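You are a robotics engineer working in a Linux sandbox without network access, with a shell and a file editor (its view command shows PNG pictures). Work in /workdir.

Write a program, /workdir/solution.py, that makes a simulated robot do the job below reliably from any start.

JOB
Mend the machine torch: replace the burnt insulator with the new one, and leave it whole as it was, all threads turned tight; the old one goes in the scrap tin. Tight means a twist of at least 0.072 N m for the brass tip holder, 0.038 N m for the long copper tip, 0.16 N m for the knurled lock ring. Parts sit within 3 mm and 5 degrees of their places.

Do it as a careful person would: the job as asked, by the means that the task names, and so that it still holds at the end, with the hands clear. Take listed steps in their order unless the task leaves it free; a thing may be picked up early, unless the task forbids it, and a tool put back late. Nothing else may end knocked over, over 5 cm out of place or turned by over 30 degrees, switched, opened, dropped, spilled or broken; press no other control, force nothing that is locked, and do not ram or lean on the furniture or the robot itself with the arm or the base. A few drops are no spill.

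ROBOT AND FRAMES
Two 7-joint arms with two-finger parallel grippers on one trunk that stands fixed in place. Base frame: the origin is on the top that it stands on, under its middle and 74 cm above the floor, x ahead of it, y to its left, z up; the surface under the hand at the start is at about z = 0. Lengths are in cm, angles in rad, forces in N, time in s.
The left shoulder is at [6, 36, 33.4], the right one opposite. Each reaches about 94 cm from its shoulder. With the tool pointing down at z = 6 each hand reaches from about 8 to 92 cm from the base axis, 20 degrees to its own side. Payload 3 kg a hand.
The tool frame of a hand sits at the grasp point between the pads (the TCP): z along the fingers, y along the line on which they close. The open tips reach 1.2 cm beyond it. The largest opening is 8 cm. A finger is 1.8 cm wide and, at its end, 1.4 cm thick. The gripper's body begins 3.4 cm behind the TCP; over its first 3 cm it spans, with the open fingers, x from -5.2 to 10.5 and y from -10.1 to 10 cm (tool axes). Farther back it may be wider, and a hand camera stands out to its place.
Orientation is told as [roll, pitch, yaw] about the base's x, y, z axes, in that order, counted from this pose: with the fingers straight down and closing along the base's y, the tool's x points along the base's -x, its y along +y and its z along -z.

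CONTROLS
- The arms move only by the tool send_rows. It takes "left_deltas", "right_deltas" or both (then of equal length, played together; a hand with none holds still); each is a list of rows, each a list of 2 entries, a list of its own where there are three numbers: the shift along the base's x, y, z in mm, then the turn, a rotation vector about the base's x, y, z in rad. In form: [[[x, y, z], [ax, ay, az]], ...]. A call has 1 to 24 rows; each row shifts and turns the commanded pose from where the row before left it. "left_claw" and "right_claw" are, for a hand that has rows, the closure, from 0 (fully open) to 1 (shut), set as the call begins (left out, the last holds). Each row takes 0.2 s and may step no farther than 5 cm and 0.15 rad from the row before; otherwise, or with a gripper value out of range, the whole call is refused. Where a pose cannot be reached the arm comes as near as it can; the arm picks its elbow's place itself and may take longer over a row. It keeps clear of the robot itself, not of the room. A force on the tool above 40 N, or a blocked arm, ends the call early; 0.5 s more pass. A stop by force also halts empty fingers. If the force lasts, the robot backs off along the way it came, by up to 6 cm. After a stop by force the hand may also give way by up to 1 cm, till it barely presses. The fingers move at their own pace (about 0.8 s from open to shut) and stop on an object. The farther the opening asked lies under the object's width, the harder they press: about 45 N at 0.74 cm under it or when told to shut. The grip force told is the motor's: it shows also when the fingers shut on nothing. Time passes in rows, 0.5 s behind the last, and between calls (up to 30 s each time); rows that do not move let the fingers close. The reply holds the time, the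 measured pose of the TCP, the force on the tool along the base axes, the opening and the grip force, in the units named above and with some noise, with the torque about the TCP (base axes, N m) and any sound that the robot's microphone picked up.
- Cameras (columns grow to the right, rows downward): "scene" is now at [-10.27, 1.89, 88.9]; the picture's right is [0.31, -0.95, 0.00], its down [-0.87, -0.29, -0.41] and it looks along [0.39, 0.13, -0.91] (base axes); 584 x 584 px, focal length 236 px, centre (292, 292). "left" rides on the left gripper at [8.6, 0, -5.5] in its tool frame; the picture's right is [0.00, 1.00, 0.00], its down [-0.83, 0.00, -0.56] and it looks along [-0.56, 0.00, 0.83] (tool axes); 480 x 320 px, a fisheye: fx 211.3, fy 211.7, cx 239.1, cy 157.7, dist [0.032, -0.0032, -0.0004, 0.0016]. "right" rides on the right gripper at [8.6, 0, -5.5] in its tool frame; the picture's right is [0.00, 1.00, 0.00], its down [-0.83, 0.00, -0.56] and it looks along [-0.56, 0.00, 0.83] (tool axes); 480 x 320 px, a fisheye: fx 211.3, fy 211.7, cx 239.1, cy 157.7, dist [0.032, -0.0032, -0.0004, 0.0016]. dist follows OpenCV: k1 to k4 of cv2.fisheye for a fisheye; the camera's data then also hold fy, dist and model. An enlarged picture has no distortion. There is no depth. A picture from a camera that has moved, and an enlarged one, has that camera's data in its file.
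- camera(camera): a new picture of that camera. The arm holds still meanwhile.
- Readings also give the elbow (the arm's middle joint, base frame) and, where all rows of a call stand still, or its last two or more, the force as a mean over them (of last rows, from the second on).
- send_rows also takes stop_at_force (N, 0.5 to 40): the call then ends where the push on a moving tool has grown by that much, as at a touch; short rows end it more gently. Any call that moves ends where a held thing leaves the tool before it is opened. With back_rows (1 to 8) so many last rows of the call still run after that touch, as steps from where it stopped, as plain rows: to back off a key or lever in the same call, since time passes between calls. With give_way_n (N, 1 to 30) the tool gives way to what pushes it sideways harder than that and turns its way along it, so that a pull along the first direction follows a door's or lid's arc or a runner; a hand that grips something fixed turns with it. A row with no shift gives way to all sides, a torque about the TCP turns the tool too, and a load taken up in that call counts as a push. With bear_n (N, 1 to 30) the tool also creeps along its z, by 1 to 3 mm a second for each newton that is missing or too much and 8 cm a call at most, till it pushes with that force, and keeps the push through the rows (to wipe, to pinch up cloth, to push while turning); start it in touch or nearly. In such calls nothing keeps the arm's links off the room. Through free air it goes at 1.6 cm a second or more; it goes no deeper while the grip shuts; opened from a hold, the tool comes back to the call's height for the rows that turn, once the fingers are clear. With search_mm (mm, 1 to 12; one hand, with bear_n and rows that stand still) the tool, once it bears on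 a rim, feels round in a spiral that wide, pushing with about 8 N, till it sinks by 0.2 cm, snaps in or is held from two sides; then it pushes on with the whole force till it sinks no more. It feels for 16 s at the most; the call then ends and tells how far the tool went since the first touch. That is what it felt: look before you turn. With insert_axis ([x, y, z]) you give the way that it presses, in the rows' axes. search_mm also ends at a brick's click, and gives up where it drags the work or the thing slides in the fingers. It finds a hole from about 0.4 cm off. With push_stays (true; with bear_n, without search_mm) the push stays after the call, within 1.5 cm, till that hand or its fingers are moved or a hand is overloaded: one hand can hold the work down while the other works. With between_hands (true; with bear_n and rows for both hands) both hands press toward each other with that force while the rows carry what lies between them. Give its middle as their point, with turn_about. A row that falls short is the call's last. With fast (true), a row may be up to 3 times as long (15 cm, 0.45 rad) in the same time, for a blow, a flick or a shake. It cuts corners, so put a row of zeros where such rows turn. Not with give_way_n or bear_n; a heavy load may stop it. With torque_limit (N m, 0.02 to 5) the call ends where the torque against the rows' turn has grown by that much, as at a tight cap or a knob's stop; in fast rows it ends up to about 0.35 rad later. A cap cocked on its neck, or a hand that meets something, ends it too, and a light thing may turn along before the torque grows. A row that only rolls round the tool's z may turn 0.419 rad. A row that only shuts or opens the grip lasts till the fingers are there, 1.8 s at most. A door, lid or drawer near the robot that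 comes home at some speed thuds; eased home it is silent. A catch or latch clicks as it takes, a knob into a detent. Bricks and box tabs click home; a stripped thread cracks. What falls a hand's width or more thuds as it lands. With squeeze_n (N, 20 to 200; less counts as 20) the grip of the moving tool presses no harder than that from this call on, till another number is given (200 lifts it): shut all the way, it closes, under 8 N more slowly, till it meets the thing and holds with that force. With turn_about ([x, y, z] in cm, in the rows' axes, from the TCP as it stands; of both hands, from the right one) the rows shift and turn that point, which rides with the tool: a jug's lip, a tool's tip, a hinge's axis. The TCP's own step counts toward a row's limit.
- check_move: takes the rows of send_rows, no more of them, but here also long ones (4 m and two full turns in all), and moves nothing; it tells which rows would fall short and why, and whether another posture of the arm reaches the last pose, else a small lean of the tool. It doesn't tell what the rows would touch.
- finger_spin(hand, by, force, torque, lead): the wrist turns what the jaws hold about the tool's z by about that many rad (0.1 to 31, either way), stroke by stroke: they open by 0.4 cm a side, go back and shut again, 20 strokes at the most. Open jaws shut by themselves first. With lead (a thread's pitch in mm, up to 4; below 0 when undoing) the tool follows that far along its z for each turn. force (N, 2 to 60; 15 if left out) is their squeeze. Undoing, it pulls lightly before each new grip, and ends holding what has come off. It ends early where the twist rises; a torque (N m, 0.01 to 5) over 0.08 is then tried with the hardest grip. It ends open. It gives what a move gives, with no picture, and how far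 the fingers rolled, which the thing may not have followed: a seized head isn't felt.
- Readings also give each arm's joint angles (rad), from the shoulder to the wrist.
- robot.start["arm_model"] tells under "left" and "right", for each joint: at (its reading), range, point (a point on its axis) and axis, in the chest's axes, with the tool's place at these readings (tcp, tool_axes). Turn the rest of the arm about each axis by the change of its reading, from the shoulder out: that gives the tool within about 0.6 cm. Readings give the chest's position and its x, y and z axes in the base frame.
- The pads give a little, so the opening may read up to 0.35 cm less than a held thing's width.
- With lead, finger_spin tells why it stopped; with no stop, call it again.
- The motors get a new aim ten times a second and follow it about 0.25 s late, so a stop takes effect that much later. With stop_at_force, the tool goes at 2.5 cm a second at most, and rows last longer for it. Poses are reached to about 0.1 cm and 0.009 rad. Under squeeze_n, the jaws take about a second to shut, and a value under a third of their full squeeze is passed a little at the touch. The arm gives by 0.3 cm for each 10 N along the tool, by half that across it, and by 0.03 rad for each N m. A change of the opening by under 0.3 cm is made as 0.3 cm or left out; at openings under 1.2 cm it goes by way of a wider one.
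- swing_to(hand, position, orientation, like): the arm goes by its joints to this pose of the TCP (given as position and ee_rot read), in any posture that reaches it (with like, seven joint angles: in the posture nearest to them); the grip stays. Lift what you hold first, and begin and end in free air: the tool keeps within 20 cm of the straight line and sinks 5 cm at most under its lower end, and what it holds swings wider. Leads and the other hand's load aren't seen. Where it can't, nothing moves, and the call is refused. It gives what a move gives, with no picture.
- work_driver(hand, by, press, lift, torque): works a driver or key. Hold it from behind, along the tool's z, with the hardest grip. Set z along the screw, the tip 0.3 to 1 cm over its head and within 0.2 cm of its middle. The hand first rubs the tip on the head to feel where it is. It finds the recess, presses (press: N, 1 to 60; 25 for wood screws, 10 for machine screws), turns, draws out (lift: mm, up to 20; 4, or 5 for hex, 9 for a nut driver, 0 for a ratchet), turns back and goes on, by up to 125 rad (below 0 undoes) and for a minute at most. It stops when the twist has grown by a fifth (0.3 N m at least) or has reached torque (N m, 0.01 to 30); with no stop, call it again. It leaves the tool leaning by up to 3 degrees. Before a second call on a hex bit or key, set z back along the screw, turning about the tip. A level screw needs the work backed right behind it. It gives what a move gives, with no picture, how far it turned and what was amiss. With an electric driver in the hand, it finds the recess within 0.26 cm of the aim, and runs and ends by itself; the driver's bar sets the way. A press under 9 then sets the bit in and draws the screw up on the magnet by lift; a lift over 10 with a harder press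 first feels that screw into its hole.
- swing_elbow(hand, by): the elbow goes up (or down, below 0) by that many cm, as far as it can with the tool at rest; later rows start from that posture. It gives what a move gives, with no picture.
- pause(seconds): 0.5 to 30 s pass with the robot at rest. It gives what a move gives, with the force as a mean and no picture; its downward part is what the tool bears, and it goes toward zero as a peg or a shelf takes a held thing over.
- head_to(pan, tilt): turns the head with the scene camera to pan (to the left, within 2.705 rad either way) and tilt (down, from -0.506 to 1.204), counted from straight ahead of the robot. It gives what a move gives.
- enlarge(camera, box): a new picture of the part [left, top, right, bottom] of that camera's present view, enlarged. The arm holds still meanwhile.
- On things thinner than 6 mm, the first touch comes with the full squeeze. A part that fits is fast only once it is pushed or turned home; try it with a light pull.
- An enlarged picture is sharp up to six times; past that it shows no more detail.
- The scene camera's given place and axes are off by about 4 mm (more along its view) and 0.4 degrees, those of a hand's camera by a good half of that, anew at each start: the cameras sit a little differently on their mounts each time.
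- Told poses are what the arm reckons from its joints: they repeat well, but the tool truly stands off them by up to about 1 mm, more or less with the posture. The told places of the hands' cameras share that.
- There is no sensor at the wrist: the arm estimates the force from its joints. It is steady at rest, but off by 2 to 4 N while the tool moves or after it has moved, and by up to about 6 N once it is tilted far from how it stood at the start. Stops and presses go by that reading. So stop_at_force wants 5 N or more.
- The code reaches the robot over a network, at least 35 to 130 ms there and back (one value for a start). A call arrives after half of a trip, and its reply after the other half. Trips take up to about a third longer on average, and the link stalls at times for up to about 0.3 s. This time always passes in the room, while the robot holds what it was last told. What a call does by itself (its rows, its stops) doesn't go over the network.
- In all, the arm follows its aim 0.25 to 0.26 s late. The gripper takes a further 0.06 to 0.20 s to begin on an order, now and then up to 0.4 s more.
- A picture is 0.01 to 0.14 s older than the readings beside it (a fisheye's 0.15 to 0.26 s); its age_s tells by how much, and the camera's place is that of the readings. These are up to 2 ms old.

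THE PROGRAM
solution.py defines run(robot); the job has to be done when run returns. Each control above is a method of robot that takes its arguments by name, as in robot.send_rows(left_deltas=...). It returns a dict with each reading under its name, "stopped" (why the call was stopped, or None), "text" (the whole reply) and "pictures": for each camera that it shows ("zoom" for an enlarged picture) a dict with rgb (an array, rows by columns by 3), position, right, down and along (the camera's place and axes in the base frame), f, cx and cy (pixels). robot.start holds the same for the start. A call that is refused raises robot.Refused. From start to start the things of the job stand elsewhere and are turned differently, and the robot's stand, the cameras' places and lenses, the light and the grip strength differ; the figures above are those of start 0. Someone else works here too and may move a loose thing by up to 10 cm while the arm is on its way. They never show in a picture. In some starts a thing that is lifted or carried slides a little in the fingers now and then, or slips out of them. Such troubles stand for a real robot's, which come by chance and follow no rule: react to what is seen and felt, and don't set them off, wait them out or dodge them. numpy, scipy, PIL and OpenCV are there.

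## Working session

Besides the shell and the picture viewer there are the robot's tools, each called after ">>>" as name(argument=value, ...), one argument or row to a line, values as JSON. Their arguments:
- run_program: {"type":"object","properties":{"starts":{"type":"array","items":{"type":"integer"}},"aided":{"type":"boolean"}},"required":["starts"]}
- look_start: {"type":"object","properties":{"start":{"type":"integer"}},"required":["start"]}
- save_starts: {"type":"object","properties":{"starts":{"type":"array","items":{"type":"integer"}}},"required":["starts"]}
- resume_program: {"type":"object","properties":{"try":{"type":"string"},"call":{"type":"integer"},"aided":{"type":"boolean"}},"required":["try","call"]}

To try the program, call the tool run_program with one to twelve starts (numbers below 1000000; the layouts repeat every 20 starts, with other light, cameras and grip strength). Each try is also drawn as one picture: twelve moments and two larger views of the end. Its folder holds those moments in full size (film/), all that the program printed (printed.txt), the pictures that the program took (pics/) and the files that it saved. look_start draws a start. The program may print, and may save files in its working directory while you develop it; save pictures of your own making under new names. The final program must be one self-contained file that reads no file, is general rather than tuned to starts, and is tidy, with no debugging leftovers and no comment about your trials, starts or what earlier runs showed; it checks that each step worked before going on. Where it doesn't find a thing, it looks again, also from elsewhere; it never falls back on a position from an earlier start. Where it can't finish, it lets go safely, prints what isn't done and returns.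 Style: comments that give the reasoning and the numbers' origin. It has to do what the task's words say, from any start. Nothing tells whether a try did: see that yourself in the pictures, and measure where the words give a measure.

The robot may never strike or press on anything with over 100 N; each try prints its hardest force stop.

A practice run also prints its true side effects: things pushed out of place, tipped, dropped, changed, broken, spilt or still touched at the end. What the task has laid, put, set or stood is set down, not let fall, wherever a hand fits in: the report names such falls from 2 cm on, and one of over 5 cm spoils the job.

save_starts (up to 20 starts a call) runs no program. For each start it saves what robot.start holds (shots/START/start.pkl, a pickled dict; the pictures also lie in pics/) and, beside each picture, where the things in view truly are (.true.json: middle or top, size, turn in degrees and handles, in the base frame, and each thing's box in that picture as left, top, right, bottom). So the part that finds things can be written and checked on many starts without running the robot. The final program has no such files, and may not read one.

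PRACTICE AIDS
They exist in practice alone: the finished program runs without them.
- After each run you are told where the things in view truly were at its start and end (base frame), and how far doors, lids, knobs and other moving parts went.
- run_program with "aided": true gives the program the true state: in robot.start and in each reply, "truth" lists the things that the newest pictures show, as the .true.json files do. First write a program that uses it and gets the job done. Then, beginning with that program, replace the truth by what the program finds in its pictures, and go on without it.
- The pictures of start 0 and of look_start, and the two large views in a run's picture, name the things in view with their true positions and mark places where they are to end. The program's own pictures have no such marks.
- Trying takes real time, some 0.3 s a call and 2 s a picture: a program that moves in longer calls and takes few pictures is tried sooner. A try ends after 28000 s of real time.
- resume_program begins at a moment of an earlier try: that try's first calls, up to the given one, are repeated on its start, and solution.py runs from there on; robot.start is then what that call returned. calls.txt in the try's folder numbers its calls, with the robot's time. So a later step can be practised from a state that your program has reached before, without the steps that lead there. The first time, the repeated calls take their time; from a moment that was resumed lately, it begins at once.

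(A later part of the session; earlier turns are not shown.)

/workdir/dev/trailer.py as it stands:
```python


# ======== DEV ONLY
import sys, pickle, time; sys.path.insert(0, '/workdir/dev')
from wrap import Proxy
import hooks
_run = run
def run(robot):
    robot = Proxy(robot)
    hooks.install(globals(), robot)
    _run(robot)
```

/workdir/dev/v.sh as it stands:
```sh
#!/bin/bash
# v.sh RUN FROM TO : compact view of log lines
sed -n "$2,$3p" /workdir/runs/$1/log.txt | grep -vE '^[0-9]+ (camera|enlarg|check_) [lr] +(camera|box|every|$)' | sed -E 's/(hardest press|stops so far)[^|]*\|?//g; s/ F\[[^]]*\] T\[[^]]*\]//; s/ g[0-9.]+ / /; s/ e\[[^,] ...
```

```bash
cd /workdir && W=150 dev/v.sh 033_start28 450 540 | grep -v 'lift_elbow\|ELB'; echo ======; W=150 dev/v.sh 033_start40 336 512 | grep '^# \(fit\|>> [sm]\|!!\|grips\)\|old\[' | head -50
```

```text
# locate is_red A A A -> ([36.25,23.08,1.02],0.60)
# >> set_down r [36.25,23.08,1.8,2.02,0.0]
325 r t617.4 p[36.23,23.01,10.96] (0.0 2.016) w1.85 E[22,-16,54] Q[0.8,0.7,0.3,1.8,-0.3,0.8,-0.8] old[36.2,23.0,10.0] y-33 t0
# SLIP burnt insulator [36.2 23.1 11. 2. 0. ]
326 r t619.0 p[36.26,23.01,3.3] (0.0 2.016) w2.34 E[23,-13,50] Q[0.9,0.8,0.2,1.7,-0.3,0.7,-0.7] old[36.2,23.0,0.9] y-33 t0
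327 r t620.6 p[36.25,23.0,3.31] (-0.002 2.016) w0.0 E[23,-13,50] Q[0.9,0.8,0.2,1.7,-0.3,0.7,-0.7] squeeze_n=22 
# !! set_down Setback the burnt insulator has slipped out of the fingers
# !! scrap Setback the burnt insulator has slipped out of the fingers
# >> recover burnt
328 r t621.9 p[36.25,23.0,3.31] (-0.002 2.016) w1.4 E[23,-13,50] Q[0.9,0.8,0.2,1.7,-0.3,0.7,-0.7] 
329 r t623.7 p[36.19,23.04,13.53] (-0.002 2.016) w1.4 E[21,-16,55] Q[0.8,0.6,0.3,1.8,-0.2,0.8,-0.8] 
331 r t628.4 p[53.94,-42.03,38.03] (0.003 -0.003) w1.4 E[7,-37,66] Q[0.1,-0.2,-0.2,2.2,-0.0,1.2,-0.1] 
333 r t632.5 p[31.94,8.02,13.52] (-0.002 1.031) w1.4 E[16,-24,62] Q[0.7,0.2,0.3,2.4,-0.1,0.6,0.1] 
# level burnt [32.01,8.03] -> (6.03,0.40)
336 r t635.2 p[31.97,8.04,13.48] (-0.004 0.036) w1.4 E[15,-24,62] Q[0.8,0.2,0.2,2.4,-0.1,0.6,1.1] 
# level burnt [32.01,8.03] -> (6.03,0.36)
339 r t639.4 p[31.97,8.03,13.52] (-0.003 2.039) w1.4 E[17,-25,62] Q[0.6,0.2,0.5,2.4,-0.2,0.6,-0.9] 
# level burnt [32.01,8.03] -> (6.06,0.41)
# sits burnt 7.00 -> False
# >> search burnt
343 r t643.6 p[23.97,-2.03,36.01] (0.002 0.0) w1.4 E[-7,-38,63] Q[0.5,-0.6,0.5,2.5,0.3,1.2,0.8] 
# fit_upright burnt [15.6,-53.6,0.0] 1.53 A -> (0.09,[14.88,-55.16,0.0],[0.0,0.0,1.0])
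# fit_fallen burnt [15.6,-53.6,0.0] 1.53 A -> (0.10,[15.87,-52.45,0.96],[-0.99,0.1,-0.0])
# fit_upright burnt [14.4,-43.6,0.0] 1.53 A -> (0.04,[12.8,-42.24,0.0],[0.0,0.0,1.0])
# fit_fallen burnt [14.4,-43.6,0.0] 1.53 A -> (0.21,[13.39,-44.18,0.96],[-1.0,0.09,-0.0])
# fit_upright burnt [15.6,-50.4,0.0] 1.53 A -> (0.04,[15.52,-50.23,0.0],[0.0,0.0,1.0])
# fit_fallen burnt [15.6,-50.4,0.0] 1.53 A -> (0.10,[15.99,-51.55,0.96],[-0.99,0.15,-0.0])
351 r t649.1 p[23.95,14.08,36.0] (-0.004 0.002) w1.4 E[8,-30,66] Q[1.1,-0.1,0.1,2.1,0.0,1.1,1.2] 
# fit_upright burnt [13.6,-30.8,0.0] 1.53 A -> (0.03,[13.33,-30.34,0.0],[0.0,0.0,1.0])
# fit_fallen burnt [13.6,-30.8,0.0] 1.53 A -> (0.06,[13.68,-30.58,0.96],[-0.55,0.84,-0.0])
# fit_upright burnt [16.0,-32.8,0.0] 1.53 A -> (0.02,[14.62,-34.4,0.0],[0.0,0.0,1.0])
# fit_fallen burnt [16.0,-32.8,0.0] 1.53 A -> (0.03,[16.94,-32.57,0.96],[-1.0,-0.06,-0.0])
# fit_upright burnt [20.0,-39.6,0.0] 1.53 A -> (0.02,[18.92,-37.95,0.0],[0.0,0.0,1.0])
# fit_fallen burnt [20.0,-39.6,0.0] 1.53 A -> (0.08,[20.75,-41.24,0.96],[-1.0,-0.06,-0.0])
358 r t656.6 p[23.98,1.11,36.0] (-0.002 -2.957) w1.4 E[7,-43,65] Q[1.4,-0.5,-0.3,2.4,-0.1,1.1,-2.1] 
# WALL [24.0,1.08,36.0,3.32,0.0] [24.0,0.0,36.0,3.6,0.0] -44.2 -44.1
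# WALL [24.0,1.12,35.99,3.32,-0.0] [24.0,0.0,36.0,3.6,0.0] -44.2 -44.1
# !! search Setback the elbow would meet the wall
# !! recover Setback the elbow would meet the wall
# >> recover burnt
# WALL [24.0,1.12,35.99,3.32,-0.0] [54.0,-42.0,38.0,0.0,0.0] -47.8 -44.1
362 r t663.3 p[24.02,1.04,36.03] (-0.003 -0.005) w1.4 E[0,-39,65] Q[0.8,-0.5,0.3,2.4,0.1,1.1,1.0] 
363 r t667.2 p[54.05,-42.07,37.98] (-0.002 0.0) w1.4 E[7,-40,66] Q[0.5,-0.3,-0.5,2.2,-0.1,1.2,-0.0] 
366 r t672.2 p[31.93,8.1,13.55] (0.002 1.039) w1.4 E[13,-23,62] Q[1.1,0.2,-0.0,2.4,0.0,0.6,-0.0] 
# level burnt [32.01,8.03] -> (6.00,0.41)
369 r t674.9 p[31.98,8.07,13.56] (-0.002 0.038) w1.4 E[13,-22,62] Q[1.2,0.2,-0.1,2.4,0.1,0.6,1.0] 
# level burnt [32.01,8.03] -> (6.06,0.36)
372 r t679.0 p[31.99,8.01,13.52] (0.002 2.038) w1.4 E[14,-23,62] Q[0.9,0.2,0.1,2.4,-0.0,0.6,-1.0] 
# level burnt [32.01,8.03] -> (6.00,0.41)
# sits burnt 7.00 -> False
# >> search burnt
======
243 l t505.1 p[38.0,25.53,7.05] (0.0 -0.056) w2.32 E[16,34,64] Q[-0.1,0.1,0.4,2.9,-0.2,0.2,0.4] old[38.0,25.7,0.9] y-39 t0
# !! scrap Setback the burnt insulator has slipped out of the fingers
# >> search burnt
# fit_upright burnt [35.6,-14.4,0.0] 1.53 A -> (0.03,[34.51,-14.56,0.0],[0.0,0.0,1.0])
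# fit_fallen burnt [35.6,-14.4,0.0] 1.53 A -> (0.12,[34.81,-13.84,0.96],[-0.61,-0.79,-0.0])
# fit_upright burnt [32.0,10.4,0.0] 1.53 A -> (0.14,[33.52,10.88,0.0],[0.0,0.0,1.0])
# fit_fallen burnt [32.0,10.4,0.0] 1.53 A -> (0.21,[32.91,10.37,0.96],[-0.26,-0.97,-0.0])
# fit_upright burnt [32.4,-14.4,0.0] 1.53 A -> (0.07,[33.35,-14.63,0.0],[0.0,0.0,1.0])
# fit_fallen burnt [32.4,-14.4,0.0] 1.53 A -> (0.12,[33.05,-15.74,0.96],[-0.77,-0.64,-0.0])
# fit_upright burnt [13.6,-54.0,0.0] 1.53 A -> (0.02,[13.84,-53.34,0.0],[0.0,0.0,1.0])
# fit_fallen burnt [13.6,-54.0,0.0] 1.53 A -> (0.10,[14.46,-52.11,0.96],[-1.0,0.01,-0.0])
# fit_upright burnt [13.2,29.6,0.0] 1.53 A -> (0.08,[11.74,28.81,0.0],[0.0,0.0,1.0])
# fit_fallen burnt [13.2,29.6,0.0] 1.53 A -> (0.21,[13.79,29.75,0.96],[-1.0,-0.03,-0.0])
# fit_upright burnt [13.2,21.2,0.0] 1.53 A -> (0.06,[14.58,22.21,0.0],[0.0,0.0,1.0])
# fit_fallen burnt [13.2,21.2,0.0] 1.53 A -> (0.15,[12.33,21.97,0.96],[-1.0,-0.08,-0.0])
# fit_upright burnt [11.2,28.0,0.0] 1.53 A -> (0.06,[11.44,28.8,0.0],[0.0,0.0,1.0])
# fit_fallen burnt [11.2,28.0,0.0] 1.53 A -> (0.06,[12.66,28.83,0.96],[-1.0,-0.07,-0.0])
# fit_upright burnt [11.2,-48.4,0.0] 1.53 A -> (0.09,[9.41,-47.94,0.0],[0.0,0.0,1.0])
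# fit_fallen burnt [11.2,-48.4,0.0] 1.53 A -> (0.09,[10.46,-47.8,0.96],[-1.0,-0.09,-0.0])
# fit_upright burnt [12.4,-42.8,0.0] 1.53 A -> (0.16,[11.8,-41.38,0.0],[0.0,0.0,1.0])
# fit_fallen burnt [12.4,-42.8,0.0] 1.53 A -> (0.45,[11.9,-41.27,0.96],[0.89,-0.45,-0.0])
# fit_upright burnt [14.0,-45.6,0.0] 1.53 A -> (0.03,[14.91,-45.57,0.0],[0.0,0.0,1.0])
# fit_fallen burnt [14.0,-45.6,0.0] 1.53 A -> (0.10,[15.39,-45.18,0.96],[-1.0,-0.0,-0.0])
# fit_upright burnt [14.0,-48.8,0.0] 1.53 A -> (0.04,[14.51,-48.19,0.0],[0.0,0.0,1.0])
# fit_fallen burnt [14.0,-48.8,0.0] 1.53 A -> (0.11,[15.32,-47.98,0.96],[-1.0,0.01,-0.0])
# fit_upright burnt [14.4,-42.4,0.0] 1.53 A -> (0.11,[12.6,-40.99,0.0],[0.0,0.0,1.0])
# fit_fallen burnt [14.4,-42.4,0.0] 1.53 A -> (0.20,[13.02,-41.08,0.96],[-1.0,0.09,-0.0])
# fit_upright burnt [12.4,-28.0,0.0] 1.53 A -> (0.02,[11.01,-28.67,0.0],[0.0,0.0,1.0])
# fit_fallen burnt [12.4,-28.0,0.0] 1.53 A -> (0.04,[14.34,-29.3,0.96],[-1.0,0.09,-0.0])
# fit_upright burnt [14.8,-32.0,0.0] 1.53 A -> (0.01,[16.3,-32.64,0.0],[0.0,0.0,1.0])
# fit_fallen burnt [14.8,-32.0,0.0] 1.53 A -> (0.08,[14.24,-33.72,0.96],[-1.0,0.08,-0.0])
# fit_upright burnt [14.8,-35.2,0.0] 1.53 A -> (0.04,[14.02,-36.7,0.0],[0.0,0.0,1.0])
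# fit_fallen burnt [14.8,-35.2,0.0] 1.53 A -> (0.20,[14.24,-35.67,0.96],[-1.0,0.05,-0.0])
# fit_upright burnt [14.0,-38.8,0.0] 1.53 A -> (0.04,[12.51,-40.24,0.0],[0.0,0.0,1.0])
# fit_fallen burnt [14.0,-38.8,0.0] 1.53 A -> (0.25,[12.54,-38.27,0.96],[0.88,-0.47,-0.0])
# fit_upright burnt [12.4,-52.0,0.0] 1.53 A -> (0.00,[13.31,-50.78,0.0],[0.0,0.0,1.0])
# fit_fallen burnt [12.4,-52.0,0.0] 1.53 A -> (0.01,[12.43,-51.15,0.96],[0.53,-0.85,-0.0])
# fit_upright burnt [14.0,-49.2,0.0] 1.53 A -> (0.01,[13.44,-48.67,0.0],[0.0,0.0,1.0])
# fit_fallen burnt [14.0,-49.2,0.0] 1.53 A -> (0.02,[14.25,-47.4,0.96],[-0.92,-0.38,-0.0])
# >> scrap burnt
# grips l burnt [37.9,25.58,1.8] -> ([37.9,25.58,1.8,-0.05,0.0])
# >> move burnt l
# grips l burnt [12.34,-41.49,0.96] ((0.00,-0.52)) 2.67 None -> ()
# grips r burnt [12.34,-41.49,0.96] ((0.00,-0.52)) 2.67 None -> ()
# grips l burnt [12.34,-41.49,0.96] ((0.00,0.87)) -0.47 None -> ()
# grips r burnt [12.34,-41.49,0.96] ((0.00,0.87)) -0.47 None -> ()
# grips l burnt [12.34,-41.49,0.96] ((0.00,0.00)) 2.67 None -> ()
# grips r burnt [12.34,-41.49,0.96] ((0.00,0.00)) 2.67 None -> ()
# grips l burnt [12.34,-41.49,0.96] ((0.00,0.00)) 2.67 None -> ()
# grips r burnt [12.34,-41.49,0.96] ((0.00,0.00)) 2.67 None -> ()
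```

```bash
cd /workdir && ls -la . dev && wc -l dev/p*.py && cat dev/build.sh
```

```text
.:
total 108
drwxr-xr-x   7 agent agent  4096 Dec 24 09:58 .
drwxr-xr-x  22 root  root   4096 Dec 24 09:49 ..
drwxr-xr-x   7 agent agent  4096 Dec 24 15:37 dev
drwxr-xr-x   2 agent agent  4096 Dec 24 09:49 pics
drwxr-xr-x 110 agent agent  4096 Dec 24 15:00 runs
drwxr-xr-x  22 agent agent  4096 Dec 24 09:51 shots
-rw-r--r--   1 agent agent 66057 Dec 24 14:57 solution.py
drwxr-xr-x   3 agent agent  4096 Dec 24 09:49 start0

dev:
total 224
drwxr-xr-x 7 agent agent  4096 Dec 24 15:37 .
drwxr-xr-x 7 agent agent  4096 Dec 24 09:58 ..
drwxr-xr-x 2 agent agent  4096 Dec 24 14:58 __pycache__
-rwxr-xr-x 1 agent agent   310 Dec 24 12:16 build.sh
-rwxr-xr-x 1 agent agent   156 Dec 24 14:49 exp.sh
-rw-r--r-- 1 agent agent  2843 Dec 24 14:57 hooks.py
-rw-r--r-- 1 agent agent  1213 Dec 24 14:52 ikp.py
-rw-r--r-- 1 agent agent 23591 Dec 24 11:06 job.py
-rw-r--r-- 1 agent agent 23591 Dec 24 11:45 job_aided_old.py
-rw-r--r-- 1 agent agent  2035 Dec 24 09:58 kin.py
-rwxr-xr-x 1 agent agent   497 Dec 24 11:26 lg.sh
-rw-r--r-- 1 agent agent  4434 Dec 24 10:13 lib.py
-rw-r--r-- 1 agent agent   567 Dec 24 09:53 mont.py
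-rw-r--r-- 1 agent agent 10496 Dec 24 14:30 p1_geometry.py
-rw-r--r-- 1 agent agent 11036 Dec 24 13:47 p2_vision.py
-rw-r--r-- 1 agent agent 11718 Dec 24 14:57 p3_arm.py
-rw-r--r-- 1 agent agent 32581 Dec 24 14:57 p4_job.py
-rw-r--r-- 1 agent agent   601 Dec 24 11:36 pk.py
-rw-r--r-- 1 agent agent   706 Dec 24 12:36 q.py
-rw-r--r-- 1 agent agent   275 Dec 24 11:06 sol_aided.py
-rw-r--r-- 1 agent agent  1787 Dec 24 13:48 sum.py
-rw-r--r-- 1 agent agent   223 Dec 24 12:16 trailer.py
-rw-r--r-- 1 agent agent  1564 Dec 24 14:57 tweak.py
-rw-r--r-- 1 agent agent  1565 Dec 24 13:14 tweak_slips.py
-rwxr-xr-x 1 agent agent   503 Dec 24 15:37 v.sh
drwxr-xr-x 2 agent agent  4096 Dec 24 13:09 v1
drwxr-xr-x 2 agent agent  4096 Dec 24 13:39 v2
drwxr-xr-x 2 agent agent  4096 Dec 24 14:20 v3
drwxr-xr-x 2 agent agent  4096 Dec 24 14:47 v4
-rw-r--r-- 1 agent agent  4770 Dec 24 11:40 vis.py
-rw-r--r-- 1 agent agent  2044 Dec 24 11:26 wrap.py
  256 dev/p1_geometry.py
  212 dev/p2_vision.py
  229 dev/p3_arm.py
  648 dev/p4_job.py
   10 dev/pk.py
 1355 total
#!/bin/bash
cd /workdir; python - "$1" <<'P'
import sys
parts=[open(f'dev/{n}.py').read().strip('\n') for n in ('p1_geometry','p2_vision','p3_arm','p4_job')]
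s='\n\n\n'.join(parts)+'\n'
if sys.argv[1]=='dev': s+=open('dev/trailer.py').read()
open('solution.py','w').write(s); compile(s,'solution.py','exec')
P
```

```bash
cd /workdir && cat dev/p1_geometry.py
```

```text
"""Mend the machine torch: swap its burnt insulator for the new one and scrap the old.

From the neck up the torch is: insulator and gas diffuser (both loose on a stem), tip
holder (screwed on, the tip screwed into it), nozzle (loose) and lock ring (screwed on
over the nozzle's flange). The parts come off from the top, wait on the table and go
back in the reverse order. The tip stays in its holder and the ring on its nozzle.

One arm does all the work on the torch, so only that arm needs the torch's axis to a
fraction of a millimetre. The other carries what lies out of the first one's reach.

Lengths are in cm, angles in rad, forces in N, twists in N m. A hand's pose is the array
[x, y, z, yaw, pitch]. The sizes of things are measured from pictures and by touch.
"""
import contextlib

import cv2
import numpy as np
from scipy.spatial.transform import Rotation

UP = np.array([0.0, 0.0, 1.0])
TURN = 2 * np.pi


class Setback(Exception):
    """A step has not worked; the text says why."""


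# ---------------------------------------------------------------- geometry

def unit(v):
    return v / np.linalg.norm(v, axis=-1, keepdims=True)


def wrap(angle):
    return (angle + np.pi) % TURN - np.pi


def at(xy, z):
    return np.array([xy[0], xy[1], z], float)


def pose(xy, z, yaw, pitch=0.0):
    return np.array([xy[0], xy[1], z, yaw, pitch], float)


def raised(p, z):
    """The same pose at another height."""
    return pose(p, z, p[3], p[4])


def line(a, b, step=4.0, turn=0.14):
    """Poses from a (left out) to b, within a row's limits of 5 cm and 0.15 rad."""
    n = max(np.linalg.norm(b[:3] - a[:3]) / step, np.linalg.norm(b[3:] - a[3:]) / turn)
    return list(np.linspace(a, b, max(1, int(np.ceil(n))) + 1)[1:])


def gap(a, b):
    """How far apart two poses are; a radian moves the hand's ends by 10 cm."""
    return np.linalg.norm((a - b) * [1, 1, 1, 10, 10])


def tool_axes(yaw, pitch):
    """The tool's x, y, z as columns. A positive pitch lifts the camera's side."""
    return Rotation.from_euler("yz", [pitch, yaw]).as_matrix() * [-1, 1, -1]


def lattice(xs, ys, zs):
    return np.stack(np.meshgrid(xs, ys, zs), -1).reshape(-1, 3).astype(float)


def around(reach, step):
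    """The offsets from -reach to reach, zero among them."""
    n = round(reach / step)
    return np.arange(-n, n + 1) * step


def local(points, place):
    """Coordinates along and across a thing that stands at place = (x, y, yaw)."""
    d, c, s = points[..., :2] - place[:2], np.cos(place[2]), np.sin(place[2])
    return d @ [c, s], d @ [-s, c]


def placed(points, places):
    """A thing's own points in the base frame, for each of the places (x, y, yaw)."""
    x, y, yaw = places.T[..., None]
    c, s, (a, b, z) = np.cos(yaw), np.sin(yaw), points.T
    return np.stack(np.broadcast_arrays(x + c * a - s * b, y + s * a + c * b, z), -1)


# ---------------------------------------------------------------- the things

# Colour tests. They take log(red/green), log(blue/green) and log(green), each less the
# table's, which cancels a camera's cast and exposure. Each bound lies about halfway
# between the table (0, 0, 0) and the material, whose usual values are given.
def is_green(a, b, light):
    return (a < -0.25) & (b < 0.1)  # (-0.55, -0.25)


def is_copper(a, b, light):
    return (a > 0.25) & (b < -0.2)  # (0.5, -0.6)


def is_brass(a, b, light):
    return (a > 0.05) & (b < -0.3)  # (0.2, -0.8); copper passes too


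def is_red(a, b, light):
    return (a > 0.25) & (b > -0.1)  # (0.55, 0.2)


def is_blue(a, b, light):
    return (a < 0.05) & (b > 0.25)  # (-0.15, 0.5)


def is_white(a, b, light):
    return (a > -0.25) & (b > 0.08) & (light > -0.4)  # (-0.08, 0.16, 0.3)


def is_burnt(a, b, light):
    return (a > -0.02) & (a < 0.25) & (b < 0.2) & (light < -0.7)  # (0.1, 0.05, -1.2 and less)


SPARE = 1.4  # the open fingers pass a part by 0.7 on each side


class Part:
    """A round part of the torch.

    profile: (height, radius) from its foot up; bore: the radius of its hole;
    seat: the height of its foot when it is set on the torch; hold: the TCP's height over
    its foot; widths: the least and the most that the gripper reads when it holds the part;
    sag: how much lower than its foot's due place something of it may hang;
    droop: the slope of its axis when it lies on its side.
    """

    def __init__(self, name, profile, bore, seat, colour=None, hold=0.0, widths=(0, 0), sag=0.0, droop=0.0):
        self.name, self.profile, self.bore, self.seat = name, np.array(profile, float), bore, seat
        self.colour, self.hold, self.widths, self.sag, self.droop = colour, hold, widths, sag, droop
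        self.height, self.radius = self.profile.max(0)
        self.hang = hold + sag
        self.opening = widths[1] + SPARE

    def fills(self, points, axis):
        """Which of the points, counted from the foot, lie in the part's material."""
        along = points @ axis
        across = np.linalg.norm(points - along[..., None] * axis, axis=-1)
        wall = np.interp(along, *self.profile.T, left=0, right=0)
        return (across >= self.bore) & (across < wall - 0.03)


# The short parts are held with the finger tips (1.2 beyond the TCP) just over their foot.
OLD = Part("burnt insulator", [(0, 0.96), (1.0, 0.96)], 0.58, 7.0, is_burnt, 1.4, (1.6, 2.1), 0.5)
NEW = Part("new insulator", [(0, 0.96), (1.0, 0.96)], 0.58, 7.0, is_green, 1.4, (1.6, 2.1), 0.5)
DIFFUSER = Part("gas diffuser", [(0, 0.95), (1.6, 0.95)], 0.57, 8.0, is_white, 1.45, (1.6, 2.1), 1.0)
HOLDER = Part("tip holder", [(0, 0.85), (2.2, 0.85), (2.2, 0.47), (3.6, 0.47), (4.4, 0.29)],
              0, 10.15, is_brass, 1.5, (1.35, 1.95), 1.5)
# The nozzle has the loose lock ring round its foot. It is held on its straight wall with its
# top 0.8 under the gripper's body; the ring sags by 0.9, and it can slide by 4 and still hang on.
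NOZZLE = Part("nozzle", [(0, 1.87), (1.7, 1.87), (1.7, 1.28), (6.4, 1.28), (8.8, 1.03)],
              0.81, 5.4, is_copper, 5.9, (2.0, 2.85), 4.9, 0.12)
# Two outlines that are only looked at: the ring alone, and ring and nozzle screwed down.
RING = Part("lock ring", [(0, 1.87), (1.7, 1.87)], 1.28, 4.55, widths=(3.4, 4.1))
TORCH = Part("torch", [(0, 1.85), (1.7, 1.85), (1.7, 1.28), (7.25, 1.28), (9.65, 1.03)], 0.81, 4.55)


class Thread:
    """A screwed part and the strokes that turn it.

    home: the height of its foot when it is tight; tight, loose: the height of the grip then
    and when it is just off; started: the turns made in putting it on;
    slant: the hand's pitch; rolls: the ends of a stroke, as yaws from the arm's heading.
    """

    def __init__(self, part, home, tight, loose, lead, started, slant, opening, rolls):
        self.part, self.home, self.tight, self.loose, self.lead = part, home, tight, loose, lead
        self.started, self.slant, self.opening, self.rolls = started, slant, opening, rolls
        self.turns = (loose - tight) / lead

    def grip(self, axis, yaw, z):
        """A slanted hand stays 0.3 back, which keeps its body 0.5 clear of the nozzle."""
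        back = 0.3 * tool_axes(yaw, self.slant)[:, 2] * (self.slant > 0)
        return np.r_[at(axis, z) - back, yaw, self.slant]

    def sweep(self, axis, yaws, z, rise=0.0):
        """Poses round the axis from the first yaw (left out) to the second."""
        n = max(1, int(np.ceil(abs(yaws[1] - yaws[0]) / 0.145)))
        return [self.grip(axis, *p) for p in np.linspace([yaws[0], z], [yaws[1], z + rise], n + 1)[1:]]


# The fingers are too short to reach the ring from above, past the nozzle. Slanted by 50 degrees
# the hand has the nozzle's top between its body and its camera, and can sweep a third of a turn.
RING_THREAD = Thread(RING, 4.55, 5.4, 6.3, 0.15, 0.0, np.radians(50), 4.9, (0.4, 2.5))
HOLDER_THREAD = Thread(HOLDER, 9.6, 11.1, 11.65, 0.125, 0.67, 0.0, 2.9, (-1.25, 2.94))

NECK_TOP, STEM_TOP = 7.1, 10.5  # how high the lock ring may sit, and the end of the stud on the bare stem
TIP_GRIP = 13.25  # here the pads are on the tip alone, 0.25 over the holder
PLATE, BLOCK, TIN = (4.5, 6.0, 1.0), (2.4, 2.4, 2.7), (6.0, 5.0, 3.0)  # half sides and top
TIN_FLOOR = 0.4
LEAFLET_HALF, LEAFLET_TOP, LEAFLET_DEPTH, LEAFLET_LEAN = 21.0, 26.5, 19.3, 0.53


def shell(low, high, gap=1.0):
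    """Points on the faces of a box."""
    points = lattice(*[np.linspace(a, b, int(np.ceil((b - a) / gap)) + 1) for a, b in zip(low, high)])
    return points[(np.isclose(points, low) | np.isclose(points, high)).any(1)]


# The hand in tool axes: the gripper's body in two steps, the box on its back, the camera
# and the wrist.
HAND = np.vstack([shell([-1.9, -10.3, -6], [1.9, 10.3, -3.6]), shell([-2.8, -10.5, -11], [2.8, 10.5, -6], 2),
                  shell([-5.3, -2, -8.6], [-3, 2, -4.8]), shell([7.5, -1.3, -8.6], [11, 1.3, -5.3]),
                  shell([-4.5, -4.5, -27], [4.5, 4.5, -11], 2.5)])


def finger_points(opening):
    w = opening / 2
    finger = np.vstack([shell([-0.9, w, -0.8], [0.9, w + 1.4, 1.2], 0.7),
                        shell([-1.1, w + 0.8, -3.6], [1.1, w + 2.6, -1.6])])
    return np.vstack([finger, finger * [1, -1, 1]])


def hand_depth(pitch):
    """How high the TCP has to be for the hand to clear the table by 0.15 at that pitch."""
    return 0.15 - (np.vstack([HAND, finger_points(0)]) @ tool_axes(0, pitch)[2]).min()


# Obstacles are functions that give, for points, a lower bound of the distance from them.
def post(xy, radius, top):
    xy = np.array(xy[:2], float)
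    return lambda p: np.maximum(np.linalg.norm(p[..., :2] - xy, axis=-1) - radius, p[..., 2] - top)


def rod(part, foot, axis):
    def distance(p):
        along = (p - foot) @ axis
        across = np.linalg.norm(p - foot - along[..., None] * axis, axis=-1)
        return np.max([across - part.radius, -along, along - part.height], 0)
    return distance


def slab(place, size, hollow=False):
    def distance(p):
        a, b = local(p, place)
        out = np.maximum(np.abs(a) - size[0], np.abs(b) - size[1])
        return np.maximum(np.abs(out + 0.3) - 0.3 if hollow else out, p[..., 2] - size[2])
    return distance


def easel(place):
    """The leaflet, by the middle of its foot line; it leans back towards its own +y."""
    def distance(p):
        a, b = local(p, place)
        face = (LEAFLET_LEAN * p[..., 2] - b) / np.hypot(1, LEAFLET_LEAN)
        return np.max([np.abs(a) - LEAFLET_HALF, face, p[..., 2] - LEAFLET_TOP, b - LEAFLET_DEPTH], 0)
    return distance
```

```bash
cd /workdir && cat dev/p2_vision.py
```

```text
# ---------------------------------------------------------------- seeing

FINGER_ROW = 205  # the fingers and the gripper's body fill a hand camera's picture from here down
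EDGE = 0.03  # a slope of the log picture that is well over the grain's and the wood's
SEEN = 0.28  # an outline scores 0.45 and more on its part, 0.16 at the most on bare wood
FOUND, SURE = 0.37, 0.6  # with the colour: 0.45 to 0.85 on the part, up to 0.3 on anything else
LOCATED = 0.45  # a border scores 0.6 and more on its thing


class View:
    """A picture with its camera's data. wood is the table's colour for that camera."""

    def __init__(self, picture, eye_error, wood):
        self.rgb, self.wood = picture["rgb"], wood
        self.eye = np.array(picture["position"]) + eye_error
        self.axes = unit(np.array([picture[k] for k in ("right", "down", "along")], float))
        self.focal = np.array([picture["f"], picture.get("fy") or picture["f"]])
        self.middle = np.array([picture["cx"], picture["cy"]])
        self.lens = picture["dist"] if picture.get("model") == "fisheye" else None

    def project(self, points):
        d = (points - self.eye) @ self.axes.T
        r = np.maximum(np.hypot(d[..., 0], d[..., 1]), 1e-9)
        angle = np.minimum(np.arctan2(r, d[..., 2]), 1.5)
        if self.lens is None:
            radius = np.tan(angle)
        else:
            radius = angle * (1 + np.polyval([*self.lens[::-1], 0], angle * angle))
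        return self.middle + self.focal * d[..., :2] * (radius / r)[..., None]

    def shows(self, points):
        """Which points fall in the part of a fisheye picture that the hand leaves free."""
        uv = self.project(points)
        return (np.linalg.norm(uv - self.middle, axis=-1) < 225) & (uv[..., 1] > 2) & (uv[..., 1] < FINGER_ROW)

    def sample(self, image, points):
        """The image's values where the points fall; zero outside it."""
        uv, image = self.project(points).astype(np.float32).reshape(1, -1, 2), image.astype(np.float32)
        found = [cv2.remap(image, uv[:, k:k + 30000], None, cv2.INTER_LINEAR)  # it takes under 2 ** 15
                 for k in range(0, uv.shape[1], 30000)]
        return np.hstack(found).reshape(points.shape[:-1] + image.shape[2:])

    def logs(self, blur):
        """In logarithms an edge is as strong in the shade as in the light."""
        return np.log(cv2.GaussianBlur(self.rgb.astype(np.float32), (0, 0), blur) + 8)

    def colours(self):
        red, green, blue = self.logs(0.8).transpose(2, 0, 1)
        return np.dstack([red - green, blue - green, green]) - self.wood

    def mask(self, colour):
        return colour(*self.colours().transpose(2, 0, 1))

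    def edges(self, point, step):
        """Cosine and sine of twice the gradient's direction, fading out where it is weak.

        They are blurred so that a search round the point, in such steps, misses no edge.
        """
        blur = max(1.0, 0.6 * step * self.focal[0] / np.linalg.norm(point - self.eye))
        logs = self.logs(blur)
        gx, gy = (cv2.Sobel(logs, cv2.CV_32F, *order) * blur / 8 for order in ((1, 0), (0, 1)))
        xx, yy, xy = (gx * gx).mean(2), (gy * gy).mean(2), (gx * gy).mean(2)
        return np.dstack([xx - yy, 2 * xy]) / (xx + yy + EDGE ** 2)[..., None]


def border(size, grow, z):
    """Points round a rectangle of the given half sides, grown by so much."""
    steps = np.linspace(-1, 1, 7)
    points = lattice(steps, steps, [0])
    return points[np.abs(points).max(1) == 1] * (np.array(size) + grow) + z * UP


def leaflet_border(grow):
    """Points along the foot and up the lower half of both sides of the leaflet's face."""
    foot = [(a, 0, 0) for a in np.linspace(-20, 20, 21)]
    sides = [(s * (LEAFLET_HALF + grow), LEAFLET_LEAN * z, z) for s in (-1, 1) for z in range(2, 12)]
    return np.vstack([np.array(foot) + [0, -grow, 0], sides])


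def locate(views, colour, inside, outside, places):
    """Find a large thing by its colour: the place (x, y, yaw) at which most of the points
    just inside its border show the colour and fewest of those just outside do.

    Starts from the best of the given places and returns the place and a score up to 1.
    """
    masks = [cv2.GaussianBlur(v.mask(colour).astype(np.float32), (0, 0), 1.5) for v in views]

    def share(points):
        shown = [v.shows(points) for v in views]
        hits = sum(s * v.sample(m, points) for v, m, s in zip(views, masks, shown))
        return (hits / np.maximum(sum(shown), 1)).mean(-1)

    for reach in (3.0, 1.0, 0.3, 0.0):
        scores = np.concatenate([share(placed(inside, p)) - share(placed(outside, p))
                                 for p in np.array_split(places, len(places) // 2000 + 1)])
        best = places[scores.argmax()]
        places = best + reach * lattice(around(1, 0.25), around(1, 0.25), around(0.12, 0.03))
    return best, scores.max()


def outline(part, foot, axis, eye):
    """The part's edges that the eye sees, as points from its foot and their tangents."""
    to_eye = eye - foot
    across = to_eye - (to_eye @ axis) * axis
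    u = unit(across)
    v = np.cross(axis, u)
    flat = np.diff(part.profile[:, 0]) == 0
    square = np.r_[True, flat] | np.r_[flat, True]
    rims = list(part.profile[square])
    if part.bore:
        rims.append((part.height * (to_eye @ axis > part.height / 2), part.bore))
    points, tangents = [], []
    for h, r in rims:
        a = np.linspace(0, TURN, int(14 + 22 * r), endpoint=False)[:, None]
        points.append(h * axis + r * (np.cos(a) * u + np.sin(a) * v))
        tangents.append(np.cos(a) * v - np.sin(a) * u)
    for (h0, r0), (h1, r1) in zip(part.profile[:-1], part.profile[1:]):
        if h1 == h0:
            continue
        # A cone's wall turns away from the eye where the cosine of the angle from u is:
        cosine = (r0 + (r1 - r0) * (to_eye @ axis - h0) / (h1 - h0)) / np.linalg.norm(across)
        for side in (-1, 1) if abs(cosine) < 1 else ():
            w = cosine * u + side * np.sqrt(1 - cosine ** 2) * v
            a, b = h0 * axis + r0 * w, h1 * axis + r1 * w
            points.append(a + np.linspace(0.1, 0.9, int(2 + 4 * (h1 - h0)))[:, None] * (b - a))
            tangents.append(np.tile(unit(b - a), (len(points[-1]), 1)))
    points, tangents = np.vstack(points), np.vstack(tangents)
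    rays = points[:, None] + unit(to_eye - points)[:, None] * np.arange(0.1, 9, 0.1)[:, None]
    seen = ~part.fills(rays, axis).any(1)
    return points[seen], tangents[seen]


def silhouette(part, foot, axis, eye):
    """Some 40 points, from the part's foot, that the eye sees it on, and as many just beside it."""
    middle = axis * part.height / 2
    sight, u, v = np.linalg.svd([eye - foot - middle])[2]
    steps = around(np.hypot(part.height / 2, part.radius) + 0.6, 0.2)[:, None]
    plane = middle + steps[:, None] * u + steps * v
    covered = part.fills(plane[:, :, None] + steps * sight, axis).any(-1)
    near, far = (cv2.dilate(covered.astype(np.uint8), np.ones((n, n))) for n in (3, 5))
    return [points[::len(points) // 40 + 1] for points in (plane[covered], plane[far > near])]


def match(view, edges, part, feet, axis, mask=None):
    """For each foot, how well the picture's edges run along the part's outline (up to 1).

    Where the part might be anywhere, a mask of its colour is given, and more is asked, as
    corners and shadows fit two sides of an outline: the worst side counts as much as the whole,
    and the colour has to fill half of the silhouette more than of the ground beside it.
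    """
    foot = feet.mean(0)
    points, tangents = outline(part, foot, axis, view.eye)
    pixels = view.project(foot + points)
    du, dv = (view.project(foot + points + 0.01 * tangents) - pixels).T
    angle = np.arctan2(dv, du)
    found = view.sample(edges, feet[:, None] + points)
    fits = -found[..., 0] * np.cos(2 * angle) - found[..., 1] * np.sin(2 * angle)
    if mask is None:
        return fits.mean(1)
    outward = np.sign(((pixels - pixels.mean(0)) * np.c_[-dv, du]).sum(1))
    sides = np.maximum(outward * np.cos(angle - np.arange(8)[:, None] * TURN / 8), 0.01) ** 4
    worst = np.maximum((fits @ sides.T / sides.sum(1)).min(1), 0)
    on, beside = (view.sample(mask, feet[:, None] + p).mean(1) for p in silhouette(part, foot, axis, view.eye))
    return (fits.mean(1) + worst) / 2 * np.clip((on - beside) / 0.5, 0, 1)


def fit_upright(view, part, foot, reach, mask=None, depth=False):
    """Score, foot and axis of the upright part within reach of a guess, sought coarse to fine.

    With depth the height is sought too; only the long torch tells that in one picture.
    """
    for reach, step in ((reach, 0.12 if depth else 0.08), (0.25, 0.04), (0.06, 0.015)):
        feet = foot + lattice(around(reach, step), around(reach, step), around(min(reach, 1) * depth, step))
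        scores = match(view, view.edges(foot, step), part, feet, UP, mask)
        foot = feet[scores.argmax()]
    return scores.max(), foot, UP


def fit_fallen(view, part, ground, reach, mask):
    """The same for a part that lies on its side within reach of a point of the ground."""
    heading, middle = 0.0, ground + (part.radius + part.droop * (part.radius - part.height / 2)) * UP
    for reach, step, turns in ((reach, reach / 12, around(3.1, 0.15)), (0.4, 0.1, around(0.2, 0.05)),
                               (0.12, 0.04, around(0.06, 0.02))):
        edges, middles = view.edges(middle, step), middle + lattice(around(reach, step), around(reach, step), [0])
        axes = [unit(np.array([np.cos(h), np.sin(h), -part.droop])) for h in heading + turns]
        scores = np.array([match(view, edges, part, middles - a * part.height / 2, a, mask) for a in axes])
        k, n = np.unravel_index(scores.argmax(), scores.shape)
        heading, middle = heading + turns[k], middles[n]
    return scores.max(), middle - axes[k] * part.height / 2, axes[k]


def level(view, part, axis):
    """The height of the part's foot on the torch's axis, and its score."""
    feet = at(axis, part.seat) + lattice(around(0.06, 0.06), around(0.06, 0.06), np.arange(-1, 3, 0.03))
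    scores = match(view, view.edges(feet[0], 0.05), part, feet, UP)
    return feet[scores.argmax(), 2], scores.max()


def spots(view, part, points, things):
    """The points, best first, where a patch of the part's colour stands out from its ground
    and none of the known things is in the line of sight."""
    mask = view.mask(part.colour).astype(np.float32)
    # From the overview's height a part is some 5 pixels in radius.
    patches = cv2.GaussianBlur(mask, (0, 0), 2.5) - cv2.GaussianBlur(mask, (0, 0), 8)
    scores = view.sample(patches, points) * view.shows(points)
    points = points[np.argsort(-scores)[:np.sum(scores > 0.08)]]
    rays = np.linspace(points, view.eye, 80)
    points = points[np.min([distance(rays) for distance in things], (0, 1)) > 0.3]
    while len(points):
        yield points[0]
        points = points[np.linalg.norm(points - points[0], axis=1) > 3]
```

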